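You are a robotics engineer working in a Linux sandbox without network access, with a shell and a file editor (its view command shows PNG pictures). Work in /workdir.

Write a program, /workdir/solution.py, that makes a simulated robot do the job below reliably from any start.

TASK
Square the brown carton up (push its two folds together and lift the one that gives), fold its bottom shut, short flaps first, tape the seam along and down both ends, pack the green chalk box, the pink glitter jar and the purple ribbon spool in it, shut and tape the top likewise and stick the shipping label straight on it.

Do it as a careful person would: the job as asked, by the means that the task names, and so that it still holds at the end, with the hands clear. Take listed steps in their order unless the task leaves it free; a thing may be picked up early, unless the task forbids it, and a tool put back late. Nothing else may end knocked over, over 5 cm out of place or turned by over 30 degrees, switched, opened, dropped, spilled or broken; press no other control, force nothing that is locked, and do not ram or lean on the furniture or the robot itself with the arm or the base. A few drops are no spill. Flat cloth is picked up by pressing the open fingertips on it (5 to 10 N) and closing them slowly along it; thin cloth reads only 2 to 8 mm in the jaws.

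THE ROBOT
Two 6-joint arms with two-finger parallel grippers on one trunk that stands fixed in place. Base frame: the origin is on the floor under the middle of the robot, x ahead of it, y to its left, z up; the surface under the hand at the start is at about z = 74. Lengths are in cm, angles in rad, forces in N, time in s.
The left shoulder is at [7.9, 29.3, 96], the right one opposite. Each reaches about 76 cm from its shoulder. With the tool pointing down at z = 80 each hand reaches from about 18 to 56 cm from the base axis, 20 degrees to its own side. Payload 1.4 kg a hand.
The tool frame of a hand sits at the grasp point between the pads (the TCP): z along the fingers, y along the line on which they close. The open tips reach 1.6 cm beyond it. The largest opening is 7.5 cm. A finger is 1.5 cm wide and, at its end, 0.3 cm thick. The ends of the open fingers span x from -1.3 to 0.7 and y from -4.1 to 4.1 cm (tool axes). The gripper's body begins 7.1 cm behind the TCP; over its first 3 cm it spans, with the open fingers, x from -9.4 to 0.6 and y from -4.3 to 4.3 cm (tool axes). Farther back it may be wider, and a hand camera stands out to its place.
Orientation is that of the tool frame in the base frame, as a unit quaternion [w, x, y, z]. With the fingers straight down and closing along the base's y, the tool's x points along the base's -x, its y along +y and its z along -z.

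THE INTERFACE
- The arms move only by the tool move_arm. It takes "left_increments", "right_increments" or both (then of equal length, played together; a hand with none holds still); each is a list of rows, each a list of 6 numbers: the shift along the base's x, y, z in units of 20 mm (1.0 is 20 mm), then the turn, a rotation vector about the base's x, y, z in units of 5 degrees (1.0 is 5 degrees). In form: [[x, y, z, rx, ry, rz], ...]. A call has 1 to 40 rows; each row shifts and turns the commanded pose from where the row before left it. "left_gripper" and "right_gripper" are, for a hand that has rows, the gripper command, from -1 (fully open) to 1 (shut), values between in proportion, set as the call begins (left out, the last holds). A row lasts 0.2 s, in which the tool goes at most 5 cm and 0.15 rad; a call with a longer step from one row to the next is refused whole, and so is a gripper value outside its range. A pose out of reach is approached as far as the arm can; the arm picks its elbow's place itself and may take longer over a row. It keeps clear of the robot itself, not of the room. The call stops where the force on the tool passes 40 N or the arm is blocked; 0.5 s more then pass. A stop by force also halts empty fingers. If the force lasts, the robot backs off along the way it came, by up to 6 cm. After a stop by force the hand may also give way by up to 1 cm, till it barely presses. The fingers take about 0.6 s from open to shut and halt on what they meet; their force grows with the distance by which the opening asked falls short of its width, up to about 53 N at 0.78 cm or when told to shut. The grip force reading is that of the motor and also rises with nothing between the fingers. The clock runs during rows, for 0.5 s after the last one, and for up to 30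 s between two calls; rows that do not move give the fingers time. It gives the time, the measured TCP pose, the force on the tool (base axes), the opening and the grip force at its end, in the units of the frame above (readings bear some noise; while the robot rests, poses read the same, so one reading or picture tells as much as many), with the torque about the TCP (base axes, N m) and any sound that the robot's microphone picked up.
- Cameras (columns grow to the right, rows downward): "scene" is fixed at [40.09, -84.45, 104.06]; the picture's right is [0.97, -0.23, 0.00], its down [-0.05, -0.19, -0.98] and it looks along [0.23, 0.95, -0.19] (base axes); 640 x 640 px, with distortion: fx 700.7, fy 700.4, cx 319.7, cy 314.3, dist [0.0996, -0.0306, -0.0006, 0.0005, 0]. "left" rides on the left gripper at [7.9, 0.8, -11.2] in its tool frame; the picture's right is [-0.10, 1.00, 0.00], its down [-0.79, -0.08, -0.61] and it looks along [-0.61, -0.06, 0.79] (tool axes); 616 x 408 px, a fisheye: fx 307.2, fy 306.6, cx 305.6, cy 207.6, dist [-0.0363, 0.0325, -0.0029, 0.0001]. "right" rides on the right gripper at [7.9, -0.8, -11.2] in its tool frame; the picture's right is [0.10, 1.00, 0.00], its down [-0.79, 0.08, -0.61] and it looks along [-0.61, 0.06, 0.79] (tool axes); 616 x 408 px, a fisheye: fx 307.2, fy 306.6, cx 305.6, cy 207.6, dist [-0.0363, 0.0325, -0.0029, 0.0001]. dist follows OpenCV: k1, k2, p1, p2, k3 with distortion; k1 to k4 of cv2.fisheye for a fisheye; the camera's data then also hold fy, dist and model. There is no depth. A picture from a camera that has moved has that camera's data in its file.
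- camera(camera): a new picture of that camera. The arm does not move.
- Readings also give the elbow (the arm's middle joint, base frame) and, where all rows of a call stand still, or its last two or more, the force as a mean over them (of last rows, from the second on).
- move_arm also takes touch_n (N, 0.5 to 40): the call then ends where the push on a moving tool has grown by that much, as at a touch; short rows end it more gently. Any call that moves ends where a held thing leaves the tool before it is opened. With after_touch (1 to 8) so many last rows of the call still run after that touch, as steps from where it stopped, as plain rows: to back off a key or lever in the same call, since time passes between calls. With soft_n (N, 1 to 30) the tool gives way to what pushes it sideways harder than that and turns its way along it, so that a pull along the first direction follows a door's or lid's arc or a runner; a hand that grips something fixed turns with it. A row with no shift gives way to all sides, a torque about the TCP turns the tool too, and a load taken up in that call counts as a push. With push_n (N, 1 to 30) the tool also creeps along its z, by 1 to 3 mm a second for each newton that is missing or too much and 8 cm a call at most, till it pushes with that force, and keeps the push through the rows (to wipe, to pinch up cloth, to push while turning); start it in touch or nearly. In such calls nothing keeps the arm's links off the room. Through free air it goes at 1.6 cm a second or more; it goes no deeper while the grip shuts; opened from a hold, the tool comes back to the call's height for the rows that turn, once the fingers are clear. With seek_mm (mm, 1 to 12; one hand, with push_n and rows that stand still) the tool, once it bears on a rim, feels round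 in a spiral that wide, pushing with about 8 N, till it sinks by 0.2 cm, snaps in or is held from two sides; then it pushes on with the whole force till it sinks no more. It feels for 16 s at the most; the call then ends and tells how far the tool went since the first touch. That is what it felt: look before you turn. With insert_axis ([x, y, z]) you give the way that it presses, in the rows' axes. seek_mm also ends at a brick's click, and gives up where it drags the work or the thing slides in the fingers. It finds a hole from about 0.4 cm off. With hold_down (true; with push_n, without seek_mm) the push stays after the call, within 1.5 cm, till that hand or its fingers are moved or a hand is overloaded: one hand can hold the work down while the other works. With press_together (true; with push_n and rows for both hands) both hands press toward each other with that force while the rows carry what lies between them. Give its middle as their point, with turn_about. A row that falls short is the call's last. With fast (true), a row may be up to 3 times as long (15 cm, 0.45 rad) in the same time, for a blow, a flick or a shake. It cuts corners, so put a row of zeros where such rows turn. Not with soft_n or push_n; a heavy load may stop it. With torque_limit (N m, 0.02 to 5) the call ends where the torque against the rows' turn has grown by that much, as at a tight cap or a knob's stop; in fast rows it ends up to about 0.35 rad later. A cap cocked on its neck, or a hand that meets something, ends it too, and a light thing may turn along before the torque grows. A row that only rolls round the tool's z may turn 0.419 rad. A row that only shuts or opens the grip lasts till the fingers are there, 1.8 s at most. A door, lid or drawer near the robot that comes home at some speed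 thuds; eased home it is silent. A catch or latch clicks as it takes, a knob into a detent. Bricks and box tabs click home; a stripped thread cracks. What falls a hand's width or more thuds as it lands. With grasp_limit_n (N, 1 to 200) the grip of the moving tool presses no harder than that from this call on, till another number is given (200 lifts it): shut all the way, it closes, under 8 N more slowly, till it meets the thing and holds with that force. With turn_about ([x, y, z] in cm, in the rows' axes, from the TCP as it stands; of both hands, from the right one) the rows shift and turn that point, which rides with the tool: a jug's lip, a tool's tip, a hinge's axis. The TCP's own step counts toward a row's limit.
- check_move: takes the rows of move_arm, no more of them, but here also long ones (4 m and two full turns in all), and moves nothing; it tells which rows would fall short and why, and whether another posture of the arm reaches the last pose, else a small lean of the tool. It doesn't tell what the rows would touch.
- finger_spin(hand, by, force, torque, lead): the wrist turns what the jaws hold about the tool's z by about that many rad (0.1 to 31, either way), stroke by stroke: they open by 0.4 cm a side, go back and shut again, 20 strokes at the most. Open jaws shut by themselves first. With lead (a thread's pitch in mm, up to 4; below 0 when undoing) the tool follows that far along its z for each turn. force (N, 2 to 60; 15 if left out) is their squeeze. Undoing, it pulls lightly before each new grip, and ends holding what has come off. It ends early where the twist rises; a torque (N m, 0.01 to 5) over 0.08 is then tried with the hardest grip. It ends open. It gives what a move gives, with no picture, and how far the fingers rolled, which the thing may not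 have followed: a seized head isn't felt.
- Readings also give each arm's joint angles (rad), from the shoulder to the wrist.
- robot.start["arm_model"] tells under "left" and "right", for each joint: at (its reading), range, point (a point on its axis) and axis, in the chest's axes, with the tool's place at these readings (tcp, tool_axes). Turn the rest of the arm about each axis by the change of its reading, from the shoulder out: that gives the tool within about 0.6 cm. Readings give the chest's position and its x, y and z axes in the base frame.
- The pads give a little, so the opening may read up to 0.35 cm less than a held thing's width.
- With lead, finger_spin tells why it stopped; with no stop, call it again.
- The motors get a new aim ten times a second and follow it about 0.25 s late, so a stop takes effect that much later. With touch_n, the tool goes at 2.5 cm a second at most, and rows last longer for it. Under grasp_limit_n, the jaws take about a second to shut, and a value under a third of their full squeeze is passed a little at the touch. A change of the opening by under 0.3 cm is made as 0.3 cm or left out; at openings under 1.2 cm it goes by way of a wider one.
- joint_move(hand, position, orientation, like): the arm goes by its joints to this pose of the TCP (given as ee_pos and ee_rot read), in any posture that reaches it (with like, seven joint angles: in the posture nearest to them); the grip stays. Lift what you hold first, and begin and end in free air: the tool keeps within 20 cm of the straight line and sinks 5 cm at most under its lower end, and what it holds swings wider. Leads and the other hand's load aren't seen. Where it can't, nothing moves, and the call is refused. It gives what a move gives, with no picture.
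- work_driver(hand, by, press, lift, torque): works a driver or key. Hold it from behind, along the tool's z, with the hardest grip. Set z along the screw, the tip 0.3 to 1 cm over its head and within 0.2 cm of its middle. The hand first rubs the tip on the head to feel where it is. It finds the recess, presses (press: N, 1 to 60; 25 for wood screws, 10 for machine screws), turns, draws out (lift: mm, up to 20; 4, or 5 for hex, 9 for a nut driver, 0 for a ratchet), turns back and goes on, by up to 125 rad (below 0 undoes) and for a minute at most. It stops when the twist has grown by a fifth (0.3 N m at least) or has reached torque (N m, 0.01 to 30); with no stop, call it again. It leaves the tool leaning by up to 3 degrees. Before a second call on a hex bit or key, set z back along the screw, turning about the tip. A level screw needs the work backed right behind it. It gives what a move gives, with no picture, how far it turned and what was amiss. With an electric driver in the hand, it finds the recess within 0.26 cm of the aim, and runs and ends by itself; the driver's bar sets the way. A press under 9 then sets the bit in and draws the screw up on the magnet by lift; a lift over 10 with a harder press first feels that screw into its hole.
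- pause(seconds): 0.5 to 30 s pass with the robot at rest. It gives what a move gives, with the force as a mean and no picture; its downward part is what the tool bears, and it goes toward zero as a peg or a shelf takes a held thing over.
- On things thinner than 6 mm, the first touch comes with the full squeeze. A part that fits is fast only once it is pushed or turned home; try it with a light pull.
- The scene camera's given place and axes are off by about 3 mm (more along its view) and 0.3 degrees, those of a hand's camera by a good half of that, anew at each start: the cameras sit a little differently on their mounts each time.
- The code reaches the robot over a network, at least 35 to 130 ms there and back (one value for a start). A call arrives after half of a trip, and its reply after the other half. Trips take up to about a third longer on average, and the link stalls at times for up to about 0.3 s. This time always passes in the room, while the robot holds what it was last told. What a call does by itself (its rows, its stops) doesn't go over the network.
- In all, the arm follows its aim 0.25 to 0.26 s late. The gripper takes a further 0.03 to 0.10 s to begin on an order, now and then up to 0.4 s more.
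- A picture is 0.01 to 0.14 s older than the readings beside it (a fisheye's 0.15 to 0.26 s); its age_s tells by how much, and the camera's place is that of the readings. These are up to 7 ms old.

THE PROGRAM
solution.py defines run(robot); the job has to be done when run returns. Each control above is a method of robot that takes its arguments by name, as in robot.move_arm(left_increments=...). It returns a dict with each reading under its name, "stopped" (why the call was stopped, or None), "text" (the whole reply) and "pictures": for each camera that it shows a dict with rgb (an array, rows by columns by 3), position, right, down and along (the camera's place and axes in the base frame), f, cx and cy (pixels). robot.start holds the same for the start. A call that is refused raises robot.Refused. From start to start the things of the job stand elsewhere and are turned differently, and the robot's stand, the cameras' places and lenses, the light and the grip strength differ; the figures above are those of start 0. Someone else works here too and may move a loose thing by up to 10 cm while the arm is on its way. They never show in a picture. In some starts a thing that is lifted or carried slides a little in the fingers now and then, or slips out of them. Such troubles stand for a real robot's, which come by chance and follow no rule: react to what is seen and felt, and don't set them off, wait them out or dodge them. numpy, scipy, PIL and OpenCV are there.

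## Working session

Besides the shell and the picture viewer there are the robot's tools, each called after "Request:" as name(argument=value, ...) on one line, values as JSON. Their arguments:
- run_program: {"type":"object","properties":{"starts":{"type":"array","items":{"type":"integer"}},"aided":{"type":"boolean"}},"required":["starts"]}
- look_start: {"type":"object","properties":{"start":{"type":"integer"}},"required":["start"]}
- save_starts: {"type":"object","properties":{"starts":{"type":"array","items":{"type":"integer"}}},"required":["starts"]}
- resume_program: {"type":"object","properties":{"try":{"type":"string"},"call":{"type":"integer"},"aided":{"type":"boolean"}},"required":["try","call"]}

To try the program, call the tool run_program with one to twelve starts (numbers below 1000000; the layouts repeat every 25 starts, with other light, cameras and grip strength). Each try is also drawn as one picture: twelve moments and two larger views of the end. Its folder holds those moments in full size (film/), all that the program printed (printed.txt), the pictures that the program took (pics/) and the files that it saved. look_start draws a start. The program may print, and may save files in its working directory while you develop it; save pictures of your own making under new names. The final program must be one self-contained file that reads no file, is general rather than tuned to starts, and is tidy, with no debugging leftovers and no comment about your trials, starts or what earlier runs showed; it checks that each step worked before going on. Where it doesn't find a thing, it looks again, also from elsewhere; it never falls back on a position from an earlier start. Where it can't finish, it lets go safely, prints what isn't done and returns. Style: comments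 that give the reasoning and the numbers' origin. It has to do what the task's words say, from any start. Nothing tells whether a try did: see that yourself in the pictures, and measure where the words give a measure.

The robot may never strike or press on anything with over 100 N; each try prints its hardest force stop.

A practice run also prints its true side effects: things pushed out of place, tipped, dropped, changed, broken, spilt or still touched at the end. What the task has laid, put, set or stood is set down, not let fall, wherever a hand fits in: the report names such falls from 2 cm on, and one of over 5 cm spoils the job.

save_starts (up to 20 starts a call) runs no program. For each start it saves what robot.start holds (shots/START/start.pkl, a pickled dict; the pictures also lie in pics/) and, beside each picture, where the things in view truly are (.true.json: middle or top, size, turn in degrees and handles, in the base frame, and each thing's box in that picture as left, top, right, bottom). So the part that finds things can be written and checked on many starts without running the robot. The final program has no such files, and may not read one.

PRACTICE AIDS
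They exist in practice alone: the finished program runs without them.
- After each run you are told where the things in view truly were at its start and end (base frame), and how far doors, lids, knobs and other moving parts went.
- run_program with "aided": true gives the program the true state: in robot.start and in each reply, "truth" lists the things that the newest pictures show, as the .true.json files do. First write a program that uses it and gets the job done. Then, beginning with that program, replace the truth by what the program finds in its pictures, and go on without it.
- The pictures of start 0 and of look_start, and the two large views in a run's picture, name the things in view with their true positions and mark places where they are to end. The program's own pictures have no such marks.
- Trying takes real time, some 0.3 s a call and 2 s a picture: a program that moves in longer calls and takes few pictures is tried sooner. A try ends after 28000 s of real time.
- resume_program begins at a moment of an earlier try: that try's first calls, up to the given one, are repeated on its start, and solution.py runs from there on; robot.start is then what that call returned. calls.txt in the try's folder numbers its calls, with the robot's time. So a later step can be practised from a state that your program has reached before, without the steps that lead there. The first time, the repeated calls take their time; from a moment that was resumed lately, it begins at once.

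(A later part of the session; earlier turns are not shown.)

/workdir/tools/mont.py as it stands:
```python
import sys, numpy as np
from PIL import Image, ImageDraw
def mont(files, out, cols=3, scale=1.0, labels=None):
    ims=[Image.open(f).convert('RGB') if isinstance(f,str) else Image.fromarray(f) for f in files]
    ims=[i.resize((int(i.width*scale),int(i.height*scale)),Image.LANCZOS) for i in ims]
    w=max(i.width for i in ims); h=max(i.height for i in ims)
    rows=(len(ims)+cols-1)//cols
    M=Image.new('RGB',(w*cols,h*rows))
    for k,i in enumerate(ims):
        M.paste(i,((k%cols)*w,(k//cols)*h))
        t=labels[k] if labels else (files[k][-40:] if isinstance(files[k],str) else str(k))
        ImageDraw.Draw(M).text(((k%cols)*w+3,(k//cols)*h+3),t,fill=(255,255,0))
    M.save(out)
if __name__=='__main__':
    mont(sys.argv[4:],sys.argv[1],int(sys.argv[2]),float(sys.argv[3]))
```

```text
truly, at the end (base frame, cm): brown carton middle [42.1, -8.3, 79.2], turned -130.0 degrees; pink glitter jar middle [44.4, 28.3, 75.8], turned 140.0 degrees; shipping label middle [48.5, 21.2, 81.5], turned -107.0 degrees; blue tape gun middle [37.7, -69.8, 76.9], turned 12.0 degrees; brown carton right top flap middle [29.8, -11.8, 87.5], turned to -0.0 degrees (shut 90.0, open 0.0); brown carton right wall middle [29.8, -11.8, 79.2], turned to 87.2 degrees (shut 90.0, open 0.0)
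truly, parts that move: brown carton left bottom flap turns from 90 (shut) to 0 (open) degrees: 0 at the start, 0 to 147.3 on the way, 89.9 at the end; brown carton front bottom flap turns from 90 (shut) to 0 (open) degrees: 0 at the start, -3.3 to 90.3 on the way, 90.2 at the end; brown carton left wall turns from 90 (shut) to 0 (open) degrees: 2 at the start, 2 to 129.9 on the way, 87.2 at the end; brown carton back bottom flap turns from 90 (shut) to 0 (open) degrees: 0 at the start, -11.1 to 90.3 on the way, 90.1 at the end; brown carton right bottom flap turns from 90 (shut) to 0 (open) degrees: -0 at the start, -0 to 147.4 on the way, 89.9 at the end; brown carton back wall turns from 90 (shut) to 0 (open) degrees: 178 at the start, 50.1 to 178 on the way, 92.8 at the end; brown carton left top flap turns from 90 (shut) to 0 (open) degrees: 0 at the start, 0 to 0 on the way, 0 at the end; brown carton right wall turns from 90 (shut) to 0 (open) degrees: 2 at the start, 2 to 129.9 on the way, 87.2 at the end
Could not square the carton: stopped in row 2 (right hand): the force on the tool passed its limit at 40 N (the readings are from after the stop); the commanded pose is now the measured one
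Could not pack it: the glitter jar is not to be found
Could not pack it: the glitter jar is not to be found
Could not pack it: the glitter jar is not to be found
Could not pack it: the glitter jar is not to be found
Not done: pack it, fold its top, tape its top, stick the label on, put the gun back

start 107: the program ran to its end; ended at 1852 s after 860 calls; force stops 2, the hardest at 40 N; side effects: none; picture: runs/088_start107/film.png
truly, at the start (base frame, cm): brown carton middle [48.0, -12.6, 74.2], turned -67.0 degrees; green chalk box middle [42.2, 16.0, 75.2], turned 45.0 degrees; brown carton inside top [43.9, -14.3, 81.3], turned -67.0 degrees; pink glitter jar middle [42.6, 3.4, 75.8], turned 72.0 degrees; purple ribbon spool middle [55.1, 34.9, 75.4], turned -176.0 degrees; shipping label middle [62.6, 18.6, 81.5], turned -54.0 degrees; brown carton left bottom flap middle [39.3, -13.0, 74.8], turned to 0.0 degrees (shut 90.0, open 0.0); brown carton front bottom flap middle [40.1, -15.9, 74.2], turned to 0.0 degrees (shut 90.0, open 0.0); brown carton left wall middle [46.9, -9.8, 74.8], turned to 2.0 degrees (shut 90.0, open 0.0); brown carton back bottom flap middle [45.4, -28.9, 75.1], turned to 0.0 degrees (shut 90.0, open 0.0); brown carton left top flap middle [54.5, -6.7, 74.8], turned to 0.0 degrees (shut 90.0, open 0.0); brown carton right bottom flap middle [47.0, -31.5, 74.4], turned to -0.0 degrees (shut 90.0, open 0.0); brown carton front top flap middle [56.0, -9.3, 74.2], turned to 0.0 degrees (shut 90.0, open 0.0); brown carton back wall middle [53.4, -25.5, 75.1], turned to 178.0 degrees (shut 90.0, open 0.0); label feeder middle [65.3, 20.6, 77.7], turned -54.0 degrees; brown carton right wall middle [54.6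, -28.3, 74.4], turned to 2.0 degrees (shut 90.0, open 0.0)
truly, at the end (base frame, cm): brown carton middle [54.1, -10.0, 79.2], turned -41.0 degrees; shipping label middle [62.6, 18.6, 81.5], turned -54.0 degrees; blue tape gun middle [45.3, -68.6, 76.9], turned 6.0 degrees; brown carton back wall middle [45.1, -21.2, 79.2], turned to 92.7 degrees (shut 90.0, open 0.0); brown carton back top flap middle [47.5, -18.5, 84.3], turned to 90.3 degrees (shut 90.0, open 0.0); brown carton right top flap middle [54.5, -20.1, 83.9], turned to 90.0 degrees (shut 90.0, open 0.0)
truly, parts that move: brown carton left bottom flap turns from 90 (shut) to 0 (open) degrees: 0 at the start, 0 to 148.2 on the way, 89.7 at the end; brown carton front bottom flap turns from 90 (shut) to 0 (open) degrees: 0 at the start, -2.9 to 90.3 on the way, 90 at the end; brown carton left wall turns from 90 (shut) to 0 (open) degrees: 2 at the start, 2 to 132.7 on the way, 87.3 at the end; brown carton back bottom flap turns from 90 (shut) to 0 (open) degrees: 0 at the start, -12.8 to 90.3 on the way, 90 at the end; brown carton left top flap turns from 90 (shut) to 0 (open) degrees: 0 at the start, 0 to 148.5 on the way, 90 at the end; brown carton right bottom flap turns from 90 (shut) to 0 (open) degrees: -0 at the start, -0 to 148.9 on the way, 89.7 at the end; brown carton front top flap turns from 90 (shut) to 0 (open) degrees: 0 at the start, 0 to 90.4 on the way, 90.3 at the end; brown carton back wall turns from 90 (shut) to 0 (open) degrees: 178 at the start, 47.3 to 178 on the way, 92.7 at the end
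Could not square the carton: stopped in row 2 (right hand): the force on the tool passed its limit at 40 N (the readings are from after the stop); the commanded pose is now the measured one
Could not square the carton: stopped in row 2 (right hand): the force on the tool passed its limit at 40 N (the readings are from after the stop); the commanded pose is now the measured one
Could not tape its bottom: the tape does not stick
Could not tape its top: the roller is off its way
Could not tape its top: the roller is off its way
Could not tape its top: the roller is off its way
Could not tape its top: the roller is off its way
Not done: tape its top, stick the label on, put the gun back

start 109: the program ran to its end; ended at 392 s after 193 calls; force stops 1, the hardest at 40 N; side effects: none; picture: runs/088_start109/film.png
truly, at the start (base frame, cm): brown carton middle [50.5, -19.1, 74.2], turned -76.0 degrees; green chalk box middle [48.4, -1.4, 75.2], turned -62.0 degrees; brown carton inside top [46.2, -20.2, 81.3], turned -76.0 degrees; pink glitter jar middle [51.3, 19.7, 75.8], turned 153.0 degrees; purple ribbon spool middle [51.3, 10.7, 75.4], turned 125.0 degrees; shipping label middle [69.1, 12.0, 81.5], turned -67.0 degrees; brown carton left bottom flap middle [41.8, -18.2, 74.8], turned to 0.0 degrees (shut 90.0, open 0.0); brown carton front bottom flap middle [42.1, -21.2, 74.2], turned to 0.0 degrees (shut 90.0, open 0.0); brown carton left wall middle [49.8, -16.2, 74.8], turned to 2.0 degrees (shut 90.0, open 0.0); brown carton back bottom flap middle [45.6, -34.8, 75.1], turned to 0.0 degrees (shut 90.0, open 0.0); brown carton right bottom flap middle [46.7, -37.6, 74.4], turned to -0.0 degrees (shut 90.0, open 0.0); brown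 carton back wall middle [53.9, -32.7, 75.1], turned to 178.0 degrees (shut 90.0, open 0.0); brown carton left top flap middle [57.8, -14.2, 74.8], turned to 0.0 degrees (shut 90.0, open 0.0); brown carton front top flap middle [58.9, -17.0, 74.2], turned to 0.0 degrees (shut 90.0, open 0.0); brown carton right wall middle [54.7, -35.6, 74.4], turned to 2.0 degrees (shut 90.0, open 0.0); brown carton back top flap middle [62.3, -30.5, 75.1], turned to 0.0 degrees (shut 90.0, open 0.0)
truly, at the end (base frame, cm): brown carton middle [45.4, -6.6, 74.2], turned -75.0 degrees; green chalk box middle [38.5, 22.0, 75.2], turned 20.0 degrees; brown carton inside top [41.1, -7.7, 81.3], turned -75.0 degrees; pink glitter jar middle [51.3, 19.7, 75.8], turned 153.0 degrees; purple ribbon spool middle [38.3, 31.8, 75.4], turned 144.0 degrees; shipping label middle [69.1, 12.0, 81.5], turned -67.0 degrees; brown carton right bottom flap middle [41.8, -25.1, 74.4], turned to -0.1 degrees (shut 90.0, open 0.0); brown carton back bottom flap middle [40.7, -22.3, 75.0], turned to 0.5 degrees (shut 90.0, open 0.0); brown carton right wall middle [49.8, -23.0, 74.4], turned to 2.0 degrees (shut 90.0, open 0.0)
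truly, parts that move: brown carton left bottom flap turns from 90 (shut) to 0 (open) degrees: 0 at the start, 0 to 0 on the way, 0 at the end; brown carton front bottom flap turns from 90 (shut) to 0 (open) degrees: 0 at the start, 0 to 0.1 on the way, 0.1 at the end; brown carton left wall turns from 90 (shut) to 0 (open) degrees: 2 at the start, 2 to 2 on the way, 2 at the end; brown carton back bottom flap turns from 90 (shut) to 0 (open) degrees: 0 at the start, 0 to 0.6 on the way, 0.5 at the end; brown carton right bottom flap turns from 90 (shut) to 0 (open) degrees: -0 at the start, -0.1 to -0 on the way, -0.1 at the end; brown carton back wall turns from 90 (shut) to 0 (open) degrees: 178 at the start, 178 to 178 on the way, 178 at the end; brown carton left top flap turns from 90 (shut) to 0 (open) degrees: 0 at the start, 0 to 0.5 on the way, 0.4 at the end; brown carton front top flap turns from 90 (shut) to 0 (open) degrees: 0 at the start, -0.1 to 0.1 on the way, 0 at the end
Could not square the carton: a fingertip rides on the carton
Could not square the carton: a fingertip rides on the carton
Could not square the carton: stopped in row 7 (right hand): the force on the tool passed its limit at 40 N (the readings are from after the stop); the commanded pose is now the measured one
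Could not square the carton: a fingertip rides on the carton
Not done: square the carton, stand it up, fold its bottom, tape its bottom, turn it over, pack it, fold its top, tape its top, stick the label on, put the gun back

start 110: the program ran to its end; ended at 997 s after 465 calls; force stops 0; side effects: prize chalk on the floor; picture: runs/088_start110/film.png
truly, at the start (base frame, cm): brown carton middle [49.2, -19.2, 74.2], turned -106.0 degrees; green chalk box middle [48.7, 8.8, 75.2], turned -13.0 degrees; brown carton inside top [44.9, -18.0, 81.3], turned -106.0 degrees; pink glitter jar middle [35.9, 12.8, 75.8], turned 70.0 degrees; purple ribbon spool middle [43.0, 20.8, 75.4], turned 109.0 degrees; shipping label middle [61.8, 13.7, 81.5], turned -65.0 degrees; brown carton front bottom flap middle [40.9, -16.8, 74.2], turned to 0.0 degrees (shut 90.0, open 0.0); brown carton left bottom flap middle [42.1, -14.0, 74.8], turned to 0.0 degrees (shut 90.0, open 0.0); brown carton back bottom flap middle [37.1, -30.3, 75.1], turned to 0.0 degrees (shut 90.0, open 0.0); brown carton right bottom flap middle [36.6, -33.3, 74.4], turned to -0.0 degrees (shut 90.0, open 0.0); brown carton left wall middle [50.1, -16.3, 74.8], turned to 2.0 degrees (shut 90.0, open 0.0); brown carton back wall middle [45.4, -32.6, 75.1], turned to 178.0 degrees (shut 90.0, open 0.0); brown carton left top flap middle [58.0, -18.6, 74.8], turned to 0.0 degrees (shut 90.0, open 0.0); brown carton front top flap middle [57.5, -21.6, 74.2], turned to 0.0 degrees (shut 90.0, open 0.0); brown carton back top flap middle [53.7, -35.0, 75.1], turned to 0.0 degrees (shut 90.0, open 0.0); leaflet middle [74.3, -20.0, 87.3], turned -105.0 degrees
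truly, at the end (base frame, cm): brown carton middle [42.5, -8.7, 79.2], turned -140.0 degrees; green chalk box middle [27.1, 0.3, 2.6], turned -81.0 degrees; pink glitter jar middle [35.9, 12.8, 75.8], turned 70.0 degrees; purple ribbon spool middle [43.0, 20.8, 75.4], turned 109.0 degrees; shipping label middle [61.8, 13.7, 81.5], turned -65.0 degrees; blue tape gun middle [42.1, -70.6, 76.9], turned 12.0 degrees; brown carton right top flap middle [29.8, -10.0, 87.5], turned to 0.0 degrees (shut 90.0, open 0.0)
truly, parts that move: brown carton front bottom flap turns from 90 (shut) to 0 (open) degrees: 0 at the start, -2.4 to 90.3 on the way, 90.2 at the end; brown carton left bottom flap turns from 90 (shut) to 0 (open) degrees: 0 at the start, 0 to 149.8 on the way, 89.9 at the end; brown carton back bottom flap turns from 90 (shut) to 0 (open) degrees: 0 at the start, -10.8 to 90.3 on the way, 90 at the end; brown carton right bottom flap turns from 90 (shut) to 0 (open) degrees: -0 at the start, -0 to 156.8 on the way, 91.7 at the end; brown carton left wall turns from 90 (shut) to 0 (open) degrees: 2 at the start, 2 to 133 on the way, 87.2 at the end; brown carton back wall turns from 90 (shut) to 0 (open) degrees: 178 at the start, 47 to 178 on the way, 92.8 at the end; brown carton left top flap turns from 90 (shut) to 0 (open) degrees: 0 at the start, 0 to 0 on the way, 0 at the end; brown carton front top flap turns from 90 (shut) to 0 (open) degrees: 0 at the start, 0 to 3.2 on the way, 0.7 at the end
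Could not pack it: the chalk box is not to be found
Could not pack it: the chalk box is not to be found
Could not pack it: the chalk box is not to be found
Could not pack it: the chalk box is not to be found
Not done: pack it, fold its top, tape its top, stick the label on, put the gun back

start 111: the program ran to its end; ended at 349 s after 145 calls; force stops 0; side effects: none; picture: runs/088_start111/film.png
truly, at the start (base frame, cm): brown carton middle [51.3, -29.6, 74.2], turned -106.0 degrees; green chalk box middle [47.2, 1.6, 75.2], turned 97.0 degrees; brown carton inside top [47.0, -28.4, 81.3], turned -106.0 degrees; pink glitter jar middle [37.7, -6.1, 75.8], turned -144.0 degrees; purple ribbon spool middle [56.2, 16.0, 75.4], turned -109.0 degrees; shipping label middle [63.7, -2.5, 81.5], turned -122.0 degrees; brown carton front bottom flap middle [43.0, -27.2, 74.2], turned to 0.0 degrees (shut 90.0, open 0.0); brown carton left bottom flap middle [44.2, -24.4, 74.8], turned to 0.0 degrees (shut 90.0, open 0.0); brown carton back bottom flap middle [39.1, -40.6, 75.1], turned to 0.0 degrees (shut 90.0, open 0.0); brown carton right bottom flap middle [38.7, -43.6, 74.4], turned to -0.0 degrees (shut 90.0, open 0.0); brown carton left wall middle [52.2, -26.7, 74.8], turned to 2.0 degrees (shut 90.0, open 0.0); brown carton back wall middle [47.4, -43.0, 75.1], turned to 178.0 degrees (shut 90.0, open 0.0); brown carton right wall middle [46.6, -45.9, 74.4], turned to 2.0 degrees (shut 90.0, open 0.0); brown carton left top flap middle [60.1, -29.0, 74.8], turned to 0.0 degrees (shut 90.0, open 0.0); brown carton front top flap middle [59.6, -32.0, 74.2], turned to 0.0 degrees (shut 90.0, open 0.0); brown carton back top flap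 middle [55.7, -45.4, 75.1], turned to 0.0 degrees (shut 90.0, open 0.0)
truly, at the end (base frame, cm): brown carton middle [51.3, -29.6, 74.2], turned -106.0 degrees; green chalk box middle [49.3, 23.6, 75.2], turned 60.0 degrees; brown carton inside top [47.0, -28.4, 81.3], turned -106.0 degrees; pink glitter jar middle [39.5, 22.0, 75.8], turned -124.0 degrees; purple ribbon spool middle [56.2, 16.0, 75.4], turned -109.0 degrees; shipping label middle [63.7, -2.5, 81.5], turned -122.0 degrees; brown carton right bottom flap middle [38.7, -43.6, 74.4], turned to -0.0 degrees (shut 90.0, open 0.0); brown carton back bottom flap middle [39.1, -40.6, 75.1], turned to 0.0 degrees (shut 90.0, open 0.0); brown carton right wall middle [46.6, -45.9, 74.4], turned to 2.0 degrees (shut 90.0, open 0.0); brown carton back wall middle [47.4, -43.0, 75.1], turned to 178.0 degrees (shut 90.0, open 0.0); brown carton right top flap middle [54.5, -48.2, 74.4], turned to -0.0 degrees (shut 90.0, open 0.0); brown carton back top flap middle [55.7, -45.4, 75.1], turned to 0.0 degrees (shut 90.0, open 0.0); brown carton front bottom flap middle [43.0, -27.2, 74.2], turned to 0.0 degrees (shut 90.0, open 0.0); brown carton left bottom flap middle [44.2, -24.4, 74.8], turned to 0.0 degrees (shut 90.0, open 0.0); brown carton left wall middle [52.2, -26.7, 74.8], turned to 2.0 degrees (shut 90.0, open 0.0); blue tape gun middle [61.4, -61.1, 76.9], turned 9.0 degrees
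truly, parts that move: brown carton front bottom flap turns from 90 (shut) to 0 (open) degrees: 0 at the start, 0 to 0 on the way, 0 at the end; brown carton left bottom flap turns from 90 (shut) to 0 (open) degrees: 0 at the start, 0 to 0 on the way, 0 at the end; brown carton back bottom flap turns from 90 (shut) to 0 (open) degrees: 0 at the start, 0 to 0 on the way, 0 at the end; brown carton right bottom flap turns from 90 (shut) to 0 (open) degrees: -0 at the start, -0 to -0 on the way, -0 at the end; brown carton left wall turns from 90 (shut) to 0 (open) degrees: 2 at the start, 2 to 2 on the way, 2 at the end; brown carton back wall turns from 90 (shut) to 0 (open) degrees: 178 at the start, 178 to 178 on the way, 178 at the end; brown carton right wall turns from 90 (shut) to 0 (open) degrees: 2 at the start, 2 to 2 on the way, 2 at the end; brown carton left top flap turns from 90 (shut) to 0 (open) degrees: 0 at the start, 0 to 0 on the way, 0 at the end
Could not make room: missed the gun's handle
Could not make room: missed the gun's handle
Could not make room: stopped in row 5 (right hand): the arm was blocked (hand on something outside); the commanded pose is now the measured one
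Could not make room: missed the gun's handle
Not done: make room, square the carton, stand it up, fold its bottom, tape its bottom, turn it over, pack it, fold its top, tape its top, stick the label on, put the gun back
```

```bash
cd /workdir
for s in 100 101 106 107 109; do echo "## $s"; grep -E "flat \[|table|touch|push|TROUBLE|^\{|place to square|arc 10 r" runs/088_start$s/log.txt | grep -v " l tip" | sed -n '1,40p' | cut -c1-170 | awk '/TROUBLE/{n++} n<2' | tail -12; done
```

```text
## 100
#136 touch r tip 39.7 -39.1 74.3 lag 0.3 -1.3 1.1 (-1 -1 -2) F (0 -10 2) g 0.61
{'left': array([18.2,  0.3,  0. ]), 'right': array([-17.1,  -0.6,   0.3])}
TROUBLE stopped in row 2 (right hand): the force on the tool passed its limit at 40 N (the readings are from after the stop); the commanded pose is now the me ['square_up
  #151 flat [ 43.2 -20.4  79.7] err [-0.1 -0.2  2. ] 2
  #166 flat [ 42.7 -21.3  80.5] err [-0.2 -0.3  1.5] 1
#174 table r tip 40.1 -39.6 74.3 lag 0.4 -0.3 1.1 (0 0 0) F (-5 3 7) g 0.58
{'left': array([18.3,  0.6,  0. ]), 'right': array([-18.5,  -0.4,   0.3])}
#175 touch r tip 40.8 -38.4 74.3 lag 0.6 -1.6 1.1 (-1 -1 -2) F (0 -8 4) g 0.58
{'left': array([18.3,  0.6,  0.1]), 'right': array([-17.2,  -0.9,   0.3])}
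#176 push r tip 40.9 -37.7 74.3 lag 0.7 -0.8 1.1 (0 -1 -1) F (-6 -17 8) g 0.5
{'left': array([18.3, -0.2,  0. ]), 'right': array([-16.5,  -0.8,   0.3])}
#177 arc 10 r tip 40.2 -37.9 75.8 lag 0.3 0.2 -0.3 (0 0 0) F (-1 -16 -2) g 0.5
## 101
  place to square the carton [ 45. -31.  81.] 0.52
  #122 flat [  53.6  -20.6 -169.9] err [-0.   0.  -0.9] 2
  #136 flat [  47.2  -30.1 -169.7] err [ 0.1 -0.1 -0.7] 2
  #151 flat [ 43.3 -31.4 167.8] err [ 0.3 -0.2 -1.3] 2
  #166 flat [ 45.4 -31.5 130.6] err [ 0.3  0.1 -0.7] 2
  #181 flat [ 46.1 -31.7  91.5] err [ 0.3  0.3 -0.2] 2
  #196 flat [ 46.  -31.4  83. ] err [ 0.2  0.1 -0.7] 2
TROUBLE stopped in row 1 (right hand): the arm was blocked (hand on something outside); the commanded pose is now the measured one ['square_up:both(x, down, pushes={"left
  #215 flat [ 45.9 -31.4  82.8] err [ 0.2  0.2 -0.9] 2
## 106
{'left': array([18.3, -0.2,  0.3]), 'right': array([-18.4,  -0.2,   0.8])}
#141 touch r tip 46.2 -42.6 74.8 lag 0.2 -2.0 1.6 (-1 -1 -2) F (3 -13 4) g 0.59
{'left': array([18.3, -0.1,  0.3]), 'right': array([-17.8,  -0.5,   0.8])}
TROUBLE stopped in row 2 (right hand): the force on the tool passed its limit at 40 N (the readings are from after the stop); the commanded pose is now the me ['square_up
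  #156 flat [ 48.4 -24.4  81.8] err [0.1 0.2 0.4] 2
#164 table r tip 45.9 -42.7 74.8 lag 0.1 -0.2 1.6 (1 1 0) F (-6 3 6) g 0.58
{'left': array([18.2, -0.3,  0.3]), 'right': array([-18.5,  -0.1,   0.8])}
#165 touch r tip 46.1 -42.3 74.8 lag -0.0 -2.1 1.6 (-1 -1 -3) F (3 -12 4) g 0.59
{'left': array([18.2, -0.3,  0.3]), 'right': array([-18.1,  -0.3,   0.8])}
#166 push r tip 46.4 -40.9 74.8 lag 0.3 -0.7 1.6 (0 0 -1) F (-3 -17 8) g 0.52
{'left': array([18.3, -0.6,  0.3]), 'right': array([-16.6,  -0.4,   0.8])}
#167 arc 10 r tip 45.6 -41.2 76.1 lag -0.3 0.9 -0.5 (1 1 1) F (-4 -12 -1) g 0.52
## 107
  #121 flat [ 47.3 -20.9 111.7] err [-0.  -0.1 -0. ] 2
  #136 flat [ 45.7 -21.8  80.5] err [0.  0.1 0.3] 2
#144 table r tip 42.7 -39.6 74.5 lag -0.0 0.1 1.3 (1 1 0) F (-2 -3 5) g 0.59
{'left': array([18.3, -0.2,  0.1]), 'right': array([-18.1,   0. ,   0.5])}
#145 touch r tip 43.2 -38.9 74.6 lag 0.1 -1.6 1.4 (0 0 -2) F (1 -12 5) g 0.59
{'left': array([18.3, -0.2,  0.1]), 'right': array([-17.4,  -0.4,   0.6])}
TROUBLE stopped in row 2 (right hand): the force on the tool passed its limit at 40 N (the readings are from after the stop); the commanded pose is now the me ['square_up
  #160 flat [ 45.9 -20.5  81.4] err [0.  0.2 0.6] 2
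#168 table r tip 43.0 -38.4 74.6 lag -0.2 0.2 1.4 (1 1 0) F (-6 4 7) g 0.78
{'left': array([18.2, -0.2,  0.1]), 'right': array([-18.1,   0.2,   0.6])}
#169 touch r tip 43.5 -37.8 74.6 lag -0.1 -1.6 1.4 (0 0 -2) F (0 -14 6) g 0.81
{'left': array([18.2, -0.2,  0.2]), 'right': array([-17.5,  -0.1,   0.6])}
## 109
  #92 flat [ 47.3 -14.6 117.1] err [-0.2  0.1  0.3] 2
  #107 flat [ 46.4 -13.6 104.3] err [-0.3  0.1  0.4] 2
#115 table r tip 53.0 -32.0 73.8 lag 2.1 -0.7 0.6 (3 -7 -4) F (-2 -8 25) g 0.5
{'left': array([18.3,  0.5,  0.2]), 'right': array([-19.4,  -1.9,  -0.2])}
#116 touch r tip 53.5 -30.7 74.4 lag 3.2 -1.8 1.2 (-3 -7 -1) F (5 -6 4) g 0.6
{'left': array([18.3,  0.5,  0.2]), 'right': array([-18.4,  -2.7,   0.4])}
TROUBLE a fingertip rides on the carton ['square_up:raise Trouble("a fingertip rides on the ']
  #130 flat [ 46.5 -13.5 104.2] err [-0.2  0.   0.3] 2
#138 table r tip 53.2 -31.9 73.9 lag 2.2 -0.7 0.7 (3 -8 -4) F (0 -9 21) g 0.52
{'left': array([18.1,  0.1,  0.3]), 'right': array([-19.5,  -2. ,  -0.1])}
#139 touch r tip 53.6 -28.7 74.4 lag 3.1 0.2 1.2 (-1 -7 1) F (-5 1 3) g 0.6
{'left': array([18.1,  0.1,  0.3]), 'right': array([-16.5,  -3.1,   0.4])}
```

```bash
cd /workdir && sed -n '/===== 2/,$p' runs/088_start101/log.txt | grep -vE "sees|flat \[" | cut -c1-200 | head -24; grep -E "place to" runs/088_start109/log.txt;  ls runs/088_start109/film runs/088_start101/film | tr '\n' ' '; ls runs/088_start109/pics/*scene.png | tr '\n' ' ' | sed 's#runs/088_start109/pics/##g'; sed -n 112,117p runs/088_start109/calls.txt
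```

```text
===== 2 square the carton
  !! margin 197 right -0.24 [-0.7  1.5  0.2  1.8  0.9 -0.6]
  !! margin 198 right -0.23 [-0.7  1.5  0.2  1.7  0.9 -0.5]
  ERR 199 right [-0.002, 0.087, -0.139, 0.077] both
  ERR 201 right [0.032, 0.143, 0.013, -0.057] settle
  ERR 202 right [0.061, 0.18, 0.067, -0.082] settle
  !! margin 203 right -0.17 [-0.7  1.6  0.2  1.7  0.9 -0.5]
  STOP 204 stopped in row 1 (right hand): the arm was blocked (hand on something outside); the commanded pose is now the measured one
TROUBLE stopped in row 1 (right hand): the arm was blocked (hand on something outside); the commanded pose is now the measured one ['square_up:both(x, down, pushes={"left": -2 * Z})', 'both:rig.play({
  !! margin 216 right -0.24 [-0.7  1.5  0.2  1.8  0.9 -0.5]
  !! margin 217 right -0.23 [-0.7  1.5  0.2  1.7  0.9 -0.5]
  STOP 221 stopped in row 2 (right hand): the arm was blocked (hand on something outside); the commanded pose is now the measured one
TROUBLE stopped in row 2 (right hand): the arm was blocked (hand on something outside); the commanded pose is now the measured one ['square_up:rig.settle(*SIDES)', 'settle:self.send(told)']
  !! margin 233 right -0.24 [-0.7  1.5  0.2  1.8  0.9 -0.5]
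  ERR 234 right [-0.012, 0.09, -0.209, 0.137] travel
  !! margin 234 right -0.23 [-0.7  1.5  0.2  1.7  0.9 -0.5]
  !! margin 239 right -0.17 [-0.7  1.6  0.2  1.7  0.9 -0.5]
  ERR 240 right [0.04, 0.139, 0.114, -0.081] both
#240 table l tip 48.1 -13.3 74.0 lag -0.2 0.1 0.8 (0 1 0) F (-8 5 7) g 0.0
#240 table r tip 46.8 -52.8 73.3 lag 3.1 -3.2 0.1 (-5 -10 -4) F (-5 -5 29) g 0.58
{'left': array([18.3,  0.2,  0. ]), 'right': array([-21. ,  -3.5,  -0.7])}
  !! margin 240 right -0.07 [-0.7  1.6  0.3  1.6  0.9 -0.5]
#241 touch l tip 48.1 -13.3 74.0 lag -0.2 0.0 0.8 (0 1 0) F (-6 4 5) g 0.0
#241 touch r tip 47.7 -52.9 74.2 lag 3.7 -5.8 1.0 (-11 -8 -2) F (-6 -3 11) g 0.68
  place to fold and tape [ 47.5 -13.  137. ] 1.09
  place to fold and tape [ 50.  -14.5 137. ] 1.12
  place to pack [40.  0. 70.] 0.85
  place to square the carton [ 45.  -13.  104.5] 0.88
  place to lay the gun [ 65.  -56.9  24. ] 1.03
runs/088_start101/film: 00_0s.png 01_37s.png 02_64s.png 03_138s.png 04_198s.png 05_246s.png 06_298s.png 07_338s.png 08_414s.png 09_501s.png 10_541s.png 11_574s.png  runs/088_start109/film: 00_0s.png 01_24s.png 02_54s.png 03_73s.png 04_130s.png 05_165s.png 06_181s.png 07_218s.png 08_246s.png 09_288s.png 10_349s.png 11_392s.png 000_scene.png 004_scene.png 049_scene.png 096_scene.png 101_scene.png 112_scene.png 118_scene.png 129_scene.png 137_scene.png 155_scene.png 162_scene.png 179_scene.png 186_scene.png 202_scene.png 209_scene.png 112 245.2 s move_arm
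113 246.2 s move_arm
114 246.3 s camera
115 248.5 s move_arm
116 250.7 s move_arm
117 251.7 s move_arm
```

```bash
cd /workdir && rm -f view/a.png; python3 tools/mont.py view/a.png 2 0.8 runs/088_start109/pics/137_scene.png runs/088_start109/film/08_246s.png runs/088_start109/pics/162_scene.png runs/088_start109/film/09_288s.png; grep -E "sees gun|hover gun" runs/088_start109/log.txt; grep -A12 "flat \[ 46.4" runs/088_start109/log.txt | cut -c1-150
```

```text
  sees gun [ 80.5 -65.2 -14.8] 0.7 20
  #107 flat [ 46.4 -13.6 104.3] err [-0.3  0.1  0.4] 2
  !! margin 108 right -0.08 [-0.3  1.4  0.4  1.6  0.8 -0.5]
  !! margin 109 right -0.14 [-0.3  1.5  0.2  1.7  0.8 -0.5]
  ERR 113 right [0.036, 0.126, 0.065, -0.062] settle
  !! margin 114 right -0.1 [-0.3  1.6  0.2  1.6  0.8 -0.5]
  ERR 115 right [0.051, 0.173, 0.041, -0.053] both
#115 table l tip 41.4 4.0 74.2 lag -0.5 -0.1 1.0 (-2 1 0) F (-7 7 11) g 0.0
#115 table r tip 53.0 -32.0 73.8 lag 2.1 -0.7 0.6 (3 -7 -4) F (-2 -8 25) g 0.5
{'left': array([18.3,  0.5,  0.2]), 'right': array([-19.4,  -1.9,  -0.2])}
  !! margin 115 right -0.05 [-0.3  1.6  0.2  1.6  0.8 -0.5]
#116 touch l tip 41.4 4.0 74.2 lag -0.5 -0.1 1.0 (-2 1 -1) F (-6 5 10) g 0.0
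#116 touch r tip 53.5 -30.7 74.4 lag 3.2 -1.8 1.2 (-3 -7 -1) F (5 -6 4) g 0.6
{'left': array([18.3,  0.5,  0.2]), 'right': array([-18.4,  -2.7,   0.4])}
--
  #153 flat [ 46.4 -13.  105.2] err [-0.3  0.   0.1] 2
  !! margin 154 right -0.08 [-0.2  1.4  0.4  1.6  0.8 -0.5]
  !! margin 155 right -0.15 [-0.3  1.5  0.2  1.7  0.8 -0.5]
  !! margin 160 right -0.1 [-0.2  1.6  0.2  1.6  0.8 -0.5]
  ERR 161 right [0.049, 0.19, -0.036, -0.018] both
#161 table l tip 41.3 4.6 74.3 lag -0.3 0.0 1.1 (-1 0 -1) F (-5 6 11) g 0.0
#161 table r tip 52.8 -31.1 73.8 lag 1.6 -0.5 0.6 (4 -7 -4) F (1 -8 22) g 0.52
{'left': array([18.4,  0.3,  0.3]), 'right': array([-19.1,  -1.4,  -0.2])}
  !! margin 161 right -0.07 [-0.2  1.6  0.2  1.6  0.8 -0.5]
  STOP 162 stopped in row 7 (right hand): the force on the tool passed its limit at 40 N (the readings are from after the stop); the commanded pose is
TROUBLE stopped in row 7 (right hand): the force on the tool passed its limit at 40 N (the readings are from after the stop); the commanded pose is no
  !! margin 162 right 0.01 [-0.2  1.5  0.3  1.4  0.8 -0.5]
  !! margin 166 right 0.01 [-0.2  1.5  0.3  1.4  0.8 -0.5]
```

View /workdir/view/a.png

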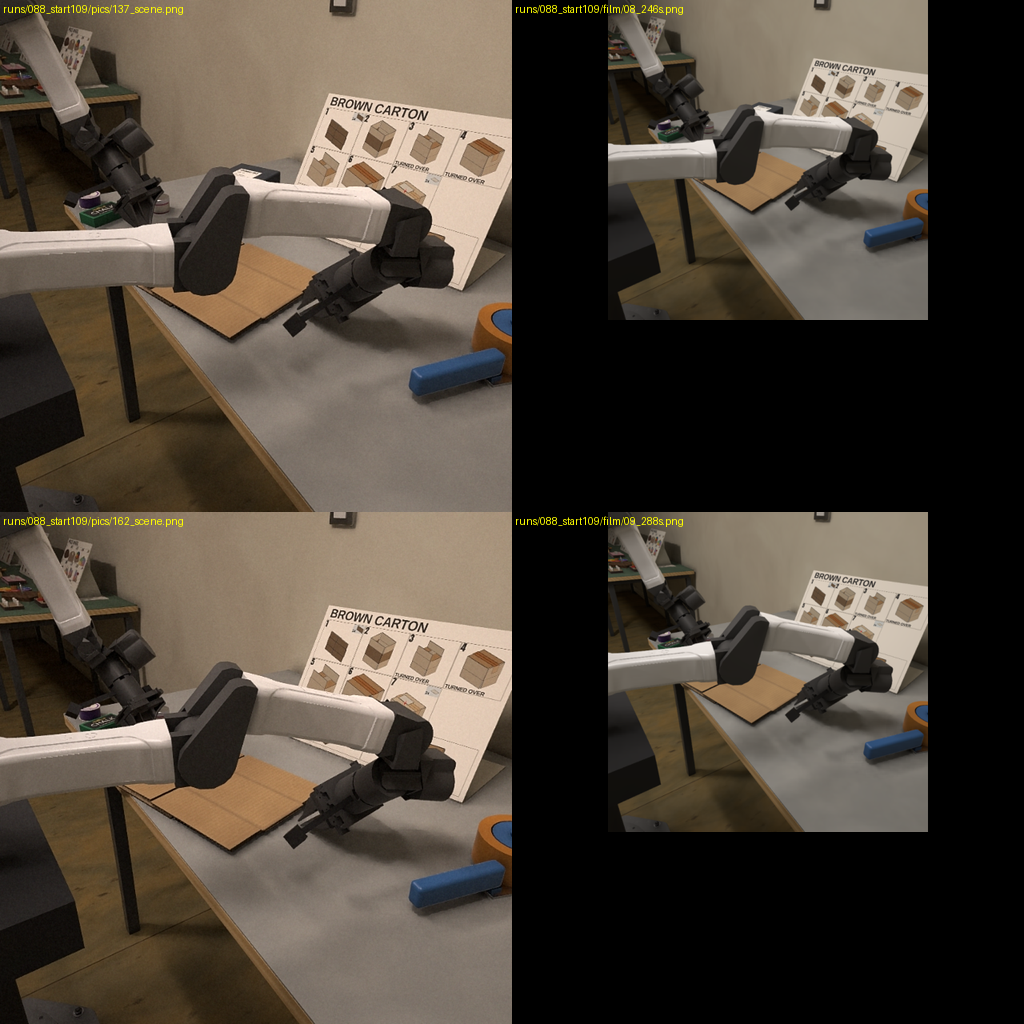

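```bash
cd /workdir && echo "## 100"; grep "place to fold" runs/088_start100/log.txt; sed -n '/===== 6/,$p' runs/088_start100/log.txt | cut -c1-260 | head -5; grep SEE runs/088_start100/log.txt | tail -1 | cut -c1-80; echo "## 105"; grep "place to fold" runs/088_start105/log.txt; grep -B3 -A1 -m1 TROUBLE runs/088_start105/log.txt | cut -c1-250; sed -n '/===== 3/,$p' runs/088_start105/log.txt | cut -c1-220 | head -20; echo "## 102"; sed -n '/===== 1/,$p' runs/088_start102/log.txt | cut -c1-200 | head -18; echo "## 111"; grep -E "sees gun" runs/088_start111/log.txt | head -1; sed -n '/===== 1/,$p' runs/088_start111/log.txt | grep -E "gun|TROUBLE|!!|ERR" | cut -c1-200 | head -16
```

```text
## 100
  place to fold and tape [ 47.5 -13.  137. ] 1.17
  place to fold and tape [ 51. -16. 137.] 1.15
===== 6 turn it over
  STOP 320 row 25 (row 25: the arm would meet the robot's body; short by 0.3 cm and 0.0 rad)
  STOP 322 row 19 (row 19: the arm would meet the robot's body; short by 0.5 cm and 0.017 rad)
  STOP 324 row 19 (row 19: the arm would meet the robot's body; short by 0.6 cm and 0.035 rad)
TROUBLE row 19 (row 19: the arm would meet the robot's body; short by 0.6 cm and 0.035 rad) ['quarter_turn:travel(rig, side, first @ pivot_grip(sid', 'travel:return rig.play({side: path[1:]}, {side:']
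  #319 SEE 47.1 -12.5 139.0 S sh 2 (90 90 90 90) q 0.94 | err 0.1 0.2 0.0 -1 wal
## 105
  place to fold and tape [ 47.5 -14.5 137. ] 1.07
  place to fold and tape [ 50.  -14.5 137. ] 1.2
  place to fold and tape [ 47.5 -13.  137. ] 1.17
  place to fold and tape [ 50.  -14.5 137. ] 1.2
  ERR 100 right [-0.003, 0.188, 0.068, 0.038] settle
  !! margin 100 right -0.33 [-0.6  1.4  0.2  1.3  1.4 -1. ]
  STOP 101 stopped in row 2 (right hand): the arm was blocked (hand on something outside); the commanded pose is now the measured one
TROUBLE stopped in row 2 (right hand): the arm was blocked (hand on something outside); the commanded pose is now the measured one ['move_gun:take_gun(rig, CARRY_GRIP)', 'take_gun:rig.go("right", gun @ grip, speed=0.7)']
  place to fold and tape [ 47.5 -13.  137. ] 1.17
===== 3 stand it up
  stand 26 90 left [135, 1]
#192 shut l tip 39.0 -17.4 90.8 lag -0.1 -0.4 0.2 (0 -2 0) F (0 0 -2) g 0.25
  #202 SEE 46.7 -11.8 134.9 S sh 4 (0 0 0 0) q 0.95 | err -0.0 0.4 0.0 3 wall 83.9 B 0,0,0,-4 T 0,0,2,0
CKPT 4 202 457.2
===== 4 fold its bottom
  ERR 204 right [-0.001, 0.049, -0.137, 0.072] travel
  confirm [-0.1  0.   1.1] 0.95 0.94
  #207 9 behind -0.3 -0.4 F 2.7 2.6 box 46.8 -11.9 86.1 yaw 139 z (0 0 -10) wall 83.8 B 8,16,0,-4 T 0,0,0,5
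  #208 25 behind -0.2 -1.2 F 2.4 1.2 box 47.2 -12.8 86.1 yaw 140 z (0 0 -10) wall 85.9 B 8,46,0,-4 T 0,0,0,2
  #209 40 behind -0.3 -1.0 F 2.1 1.0 box 47.9 -13.5 86.1 yaw 141 z (0 0 -10) wall 85.0 B 6,64,0,-5 T 0,0,0,1
  #210 55 behind -0.7 -1.9 F 1.3 1.0 box 49.2 -14.3 86.1 yaw 143 z (0 0 -10) wall 86.7 B -1,32,0,-5 T 0,0,0,1
  #211 75 behind 0.0 -2.4 F 1.3 1.0 box 52.3 -12.8 86.3 yaw 160 z (0 0 -10) wall 86.8 B -3,32,0,-5 T 0,0,0,1
  STOP 212 row 4 (row 4: the arm would meet the other arm; short by 1.3 cm and 0.017 rad)
TROUBLE row 4 (row 4: the arm would meet the other arm; short by 1.3 cm and 0.017 rad) ['fold_short:rig.play({side: [at(side, angle) for ang']
  ERR 217 left [0.011, -0.01, -0.13, 0.062] back_off
  ERR 218 left [0.01, 0.03, -0.183, 0.089] back_off
  STOP 219 row 1 (row 1: the arm would meet the other arm; short by 1.0 cm and 0.017 rad)
TROUBLE row 1 (row 1: the arm would meet the other arm; short by 1.0 cm and 0.017 rad) ['back_off:rig.go(side, step, speed=1)']
  STOP 222 row 1 (row 1: the arm would meet the other arm; short by 1.9 cm and 0.017 rad)
## 102
===== 1 make room
  place to fold and tape [ 49.5 -13.  134. ] 0.85
  place to fold and tape [ 51. -16. 137.] 1.15
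  place to pack [42.  0. 70.] -0.67
  stand 29 80 right [105, -1]
  place to square the carton [ 45.   -7.  105.9] 0.89
  hover glitter jar [-0.1  0.3  0. ] 0.59
#44 glitter jar l tip 48.7 10.6 75.5 lag -0.2 0.2 -0.5 (0 0 0) F (0 -1 1) g 4.51
    glitter jar in box 28.4 1.3 11.2 tilt 0 in hand 0.2 -0.1 1.4
  moves glitter jar left [48.7 10.2  0. ] [42. 32. 20.] 3
TROUBLE the chalk box is out of reach ['clear_item:grip = take_item(rig, side, name, MOVING', 'take_item:item, grip = close_in(rig, side, name, c', 'close_in:grip = choose(before)', 'choose:raise Trou
  place to fold and tape [ 49.5 -13.  134. ] 0.85
  place to fold and tape [ 51. -16. 137.] 1.15
  place to pack [42.  0. 70.] -0.59
  stand 29 80 right [105, -1]
  place to square the carton [ 45.   -7.  105.9] 0.97
TROUBLE the chalk box is out of reach ['clear_item:grip = take_item(rig, side, name, MOVING', 'take_item:item, grip = close_in(rig, side, name, c', 'close_in:grip = choose(before)', 'choose:raise Trou
  place to fold and tape [ 49.5 -13.  134. ] 0.85
## 111
  sees gun [ 75.5 -56.3  31.6] 0.7 20
  place to lay the gun [ 51.3 -47.9  48. ] 1.07
  place to lay the gun aside [ 56. -72.  12.] 0.62
  sees gun [ 74.9 -55.6  34.2] 0.73 2
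  hover gun [0.9 0.2 0.6] 0.68
  !! margin 80 right -0.71 [-0.6  1.4  0.2  1.4  1.4 -1.3]
  !! margin 84 right -0.71 [-0.6  1.4  0.2  1.4  1.4 -1.3]
  !! margin 85 right -0.68 [-0.6  1.5  0.2  1.3  1.4 -1.3]
#86 gun r tip 48.4 -61.1 73.6 lag -6.7 4.0 -1.4 (0 2 0) F (5 -4 10) g 0.0
TROUBLE missed the gun's handle ['move_gun:take_gun(rig, CARRY_GRIP)', 'take_gun:raise Trouble("missed the gun\'s handle")']
  ERR 87 right [-0.004, -0.049, 0.126, -0.066] back_off
  place to lay the gun [ 51.3 -47.9  48. ] 1.07
  place to lay the gun aside [ 56. -72.  12.] 0.62
  sees gun [ 74.9 -55.8  33.3] 0.73 2
  hover gun [1.  0.4 1.5] 0.68
  !! margin 99 right -0.71 [-0.6  1.4  0.2  1.4  1.4 -1.3]
  ERR 100 right [0.003, 0.112, -0.185, 0.113] take_gun
```

```bash
cd /workdir; wc -l src/*; cat tools/sum.sh; ls runs | tail -15
```

```text
   131 src/00_head.py
   277 src/10_arm.py
   165 src/15_room.py
   135 src/20_view.py
   114 src/22_fit.py
    91 src/25_shapes.py
   104 src/28_look.py
   131 src/30_calib.py
   104 src/35_carton.py
   147 src/38_square.py
   132 src/40_box.py
   110 src/50_flaps.py
   144 src/60_tape.py
   111 src/70_pack.py
    77 src/75_label.py
   155 src/80_plan.py
   167 src/90_main.py
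   126 src/dev.py
  2421 total
#!/bin/bash
# sum.sh NNN [pattern]: troubles of each start of a run
for d in /workdir/runs/$1_*; do echo "## $(basename $d) last: $(grep '=====' $d/log.txt | tail -1)"; grep -E "TROUBLE|CRASH|!!|SOUND${2:+|$2}" $d/log.txt | cut -c1-${W:-210} | head -${N:-12}; done
083_start3
084_start3
085_start3
086_start16
087_start16
088_start100
088_start101
088_start102
088_start104
088_start105
088_start106
088_start107
088_start109
088_start110
088_start111
```

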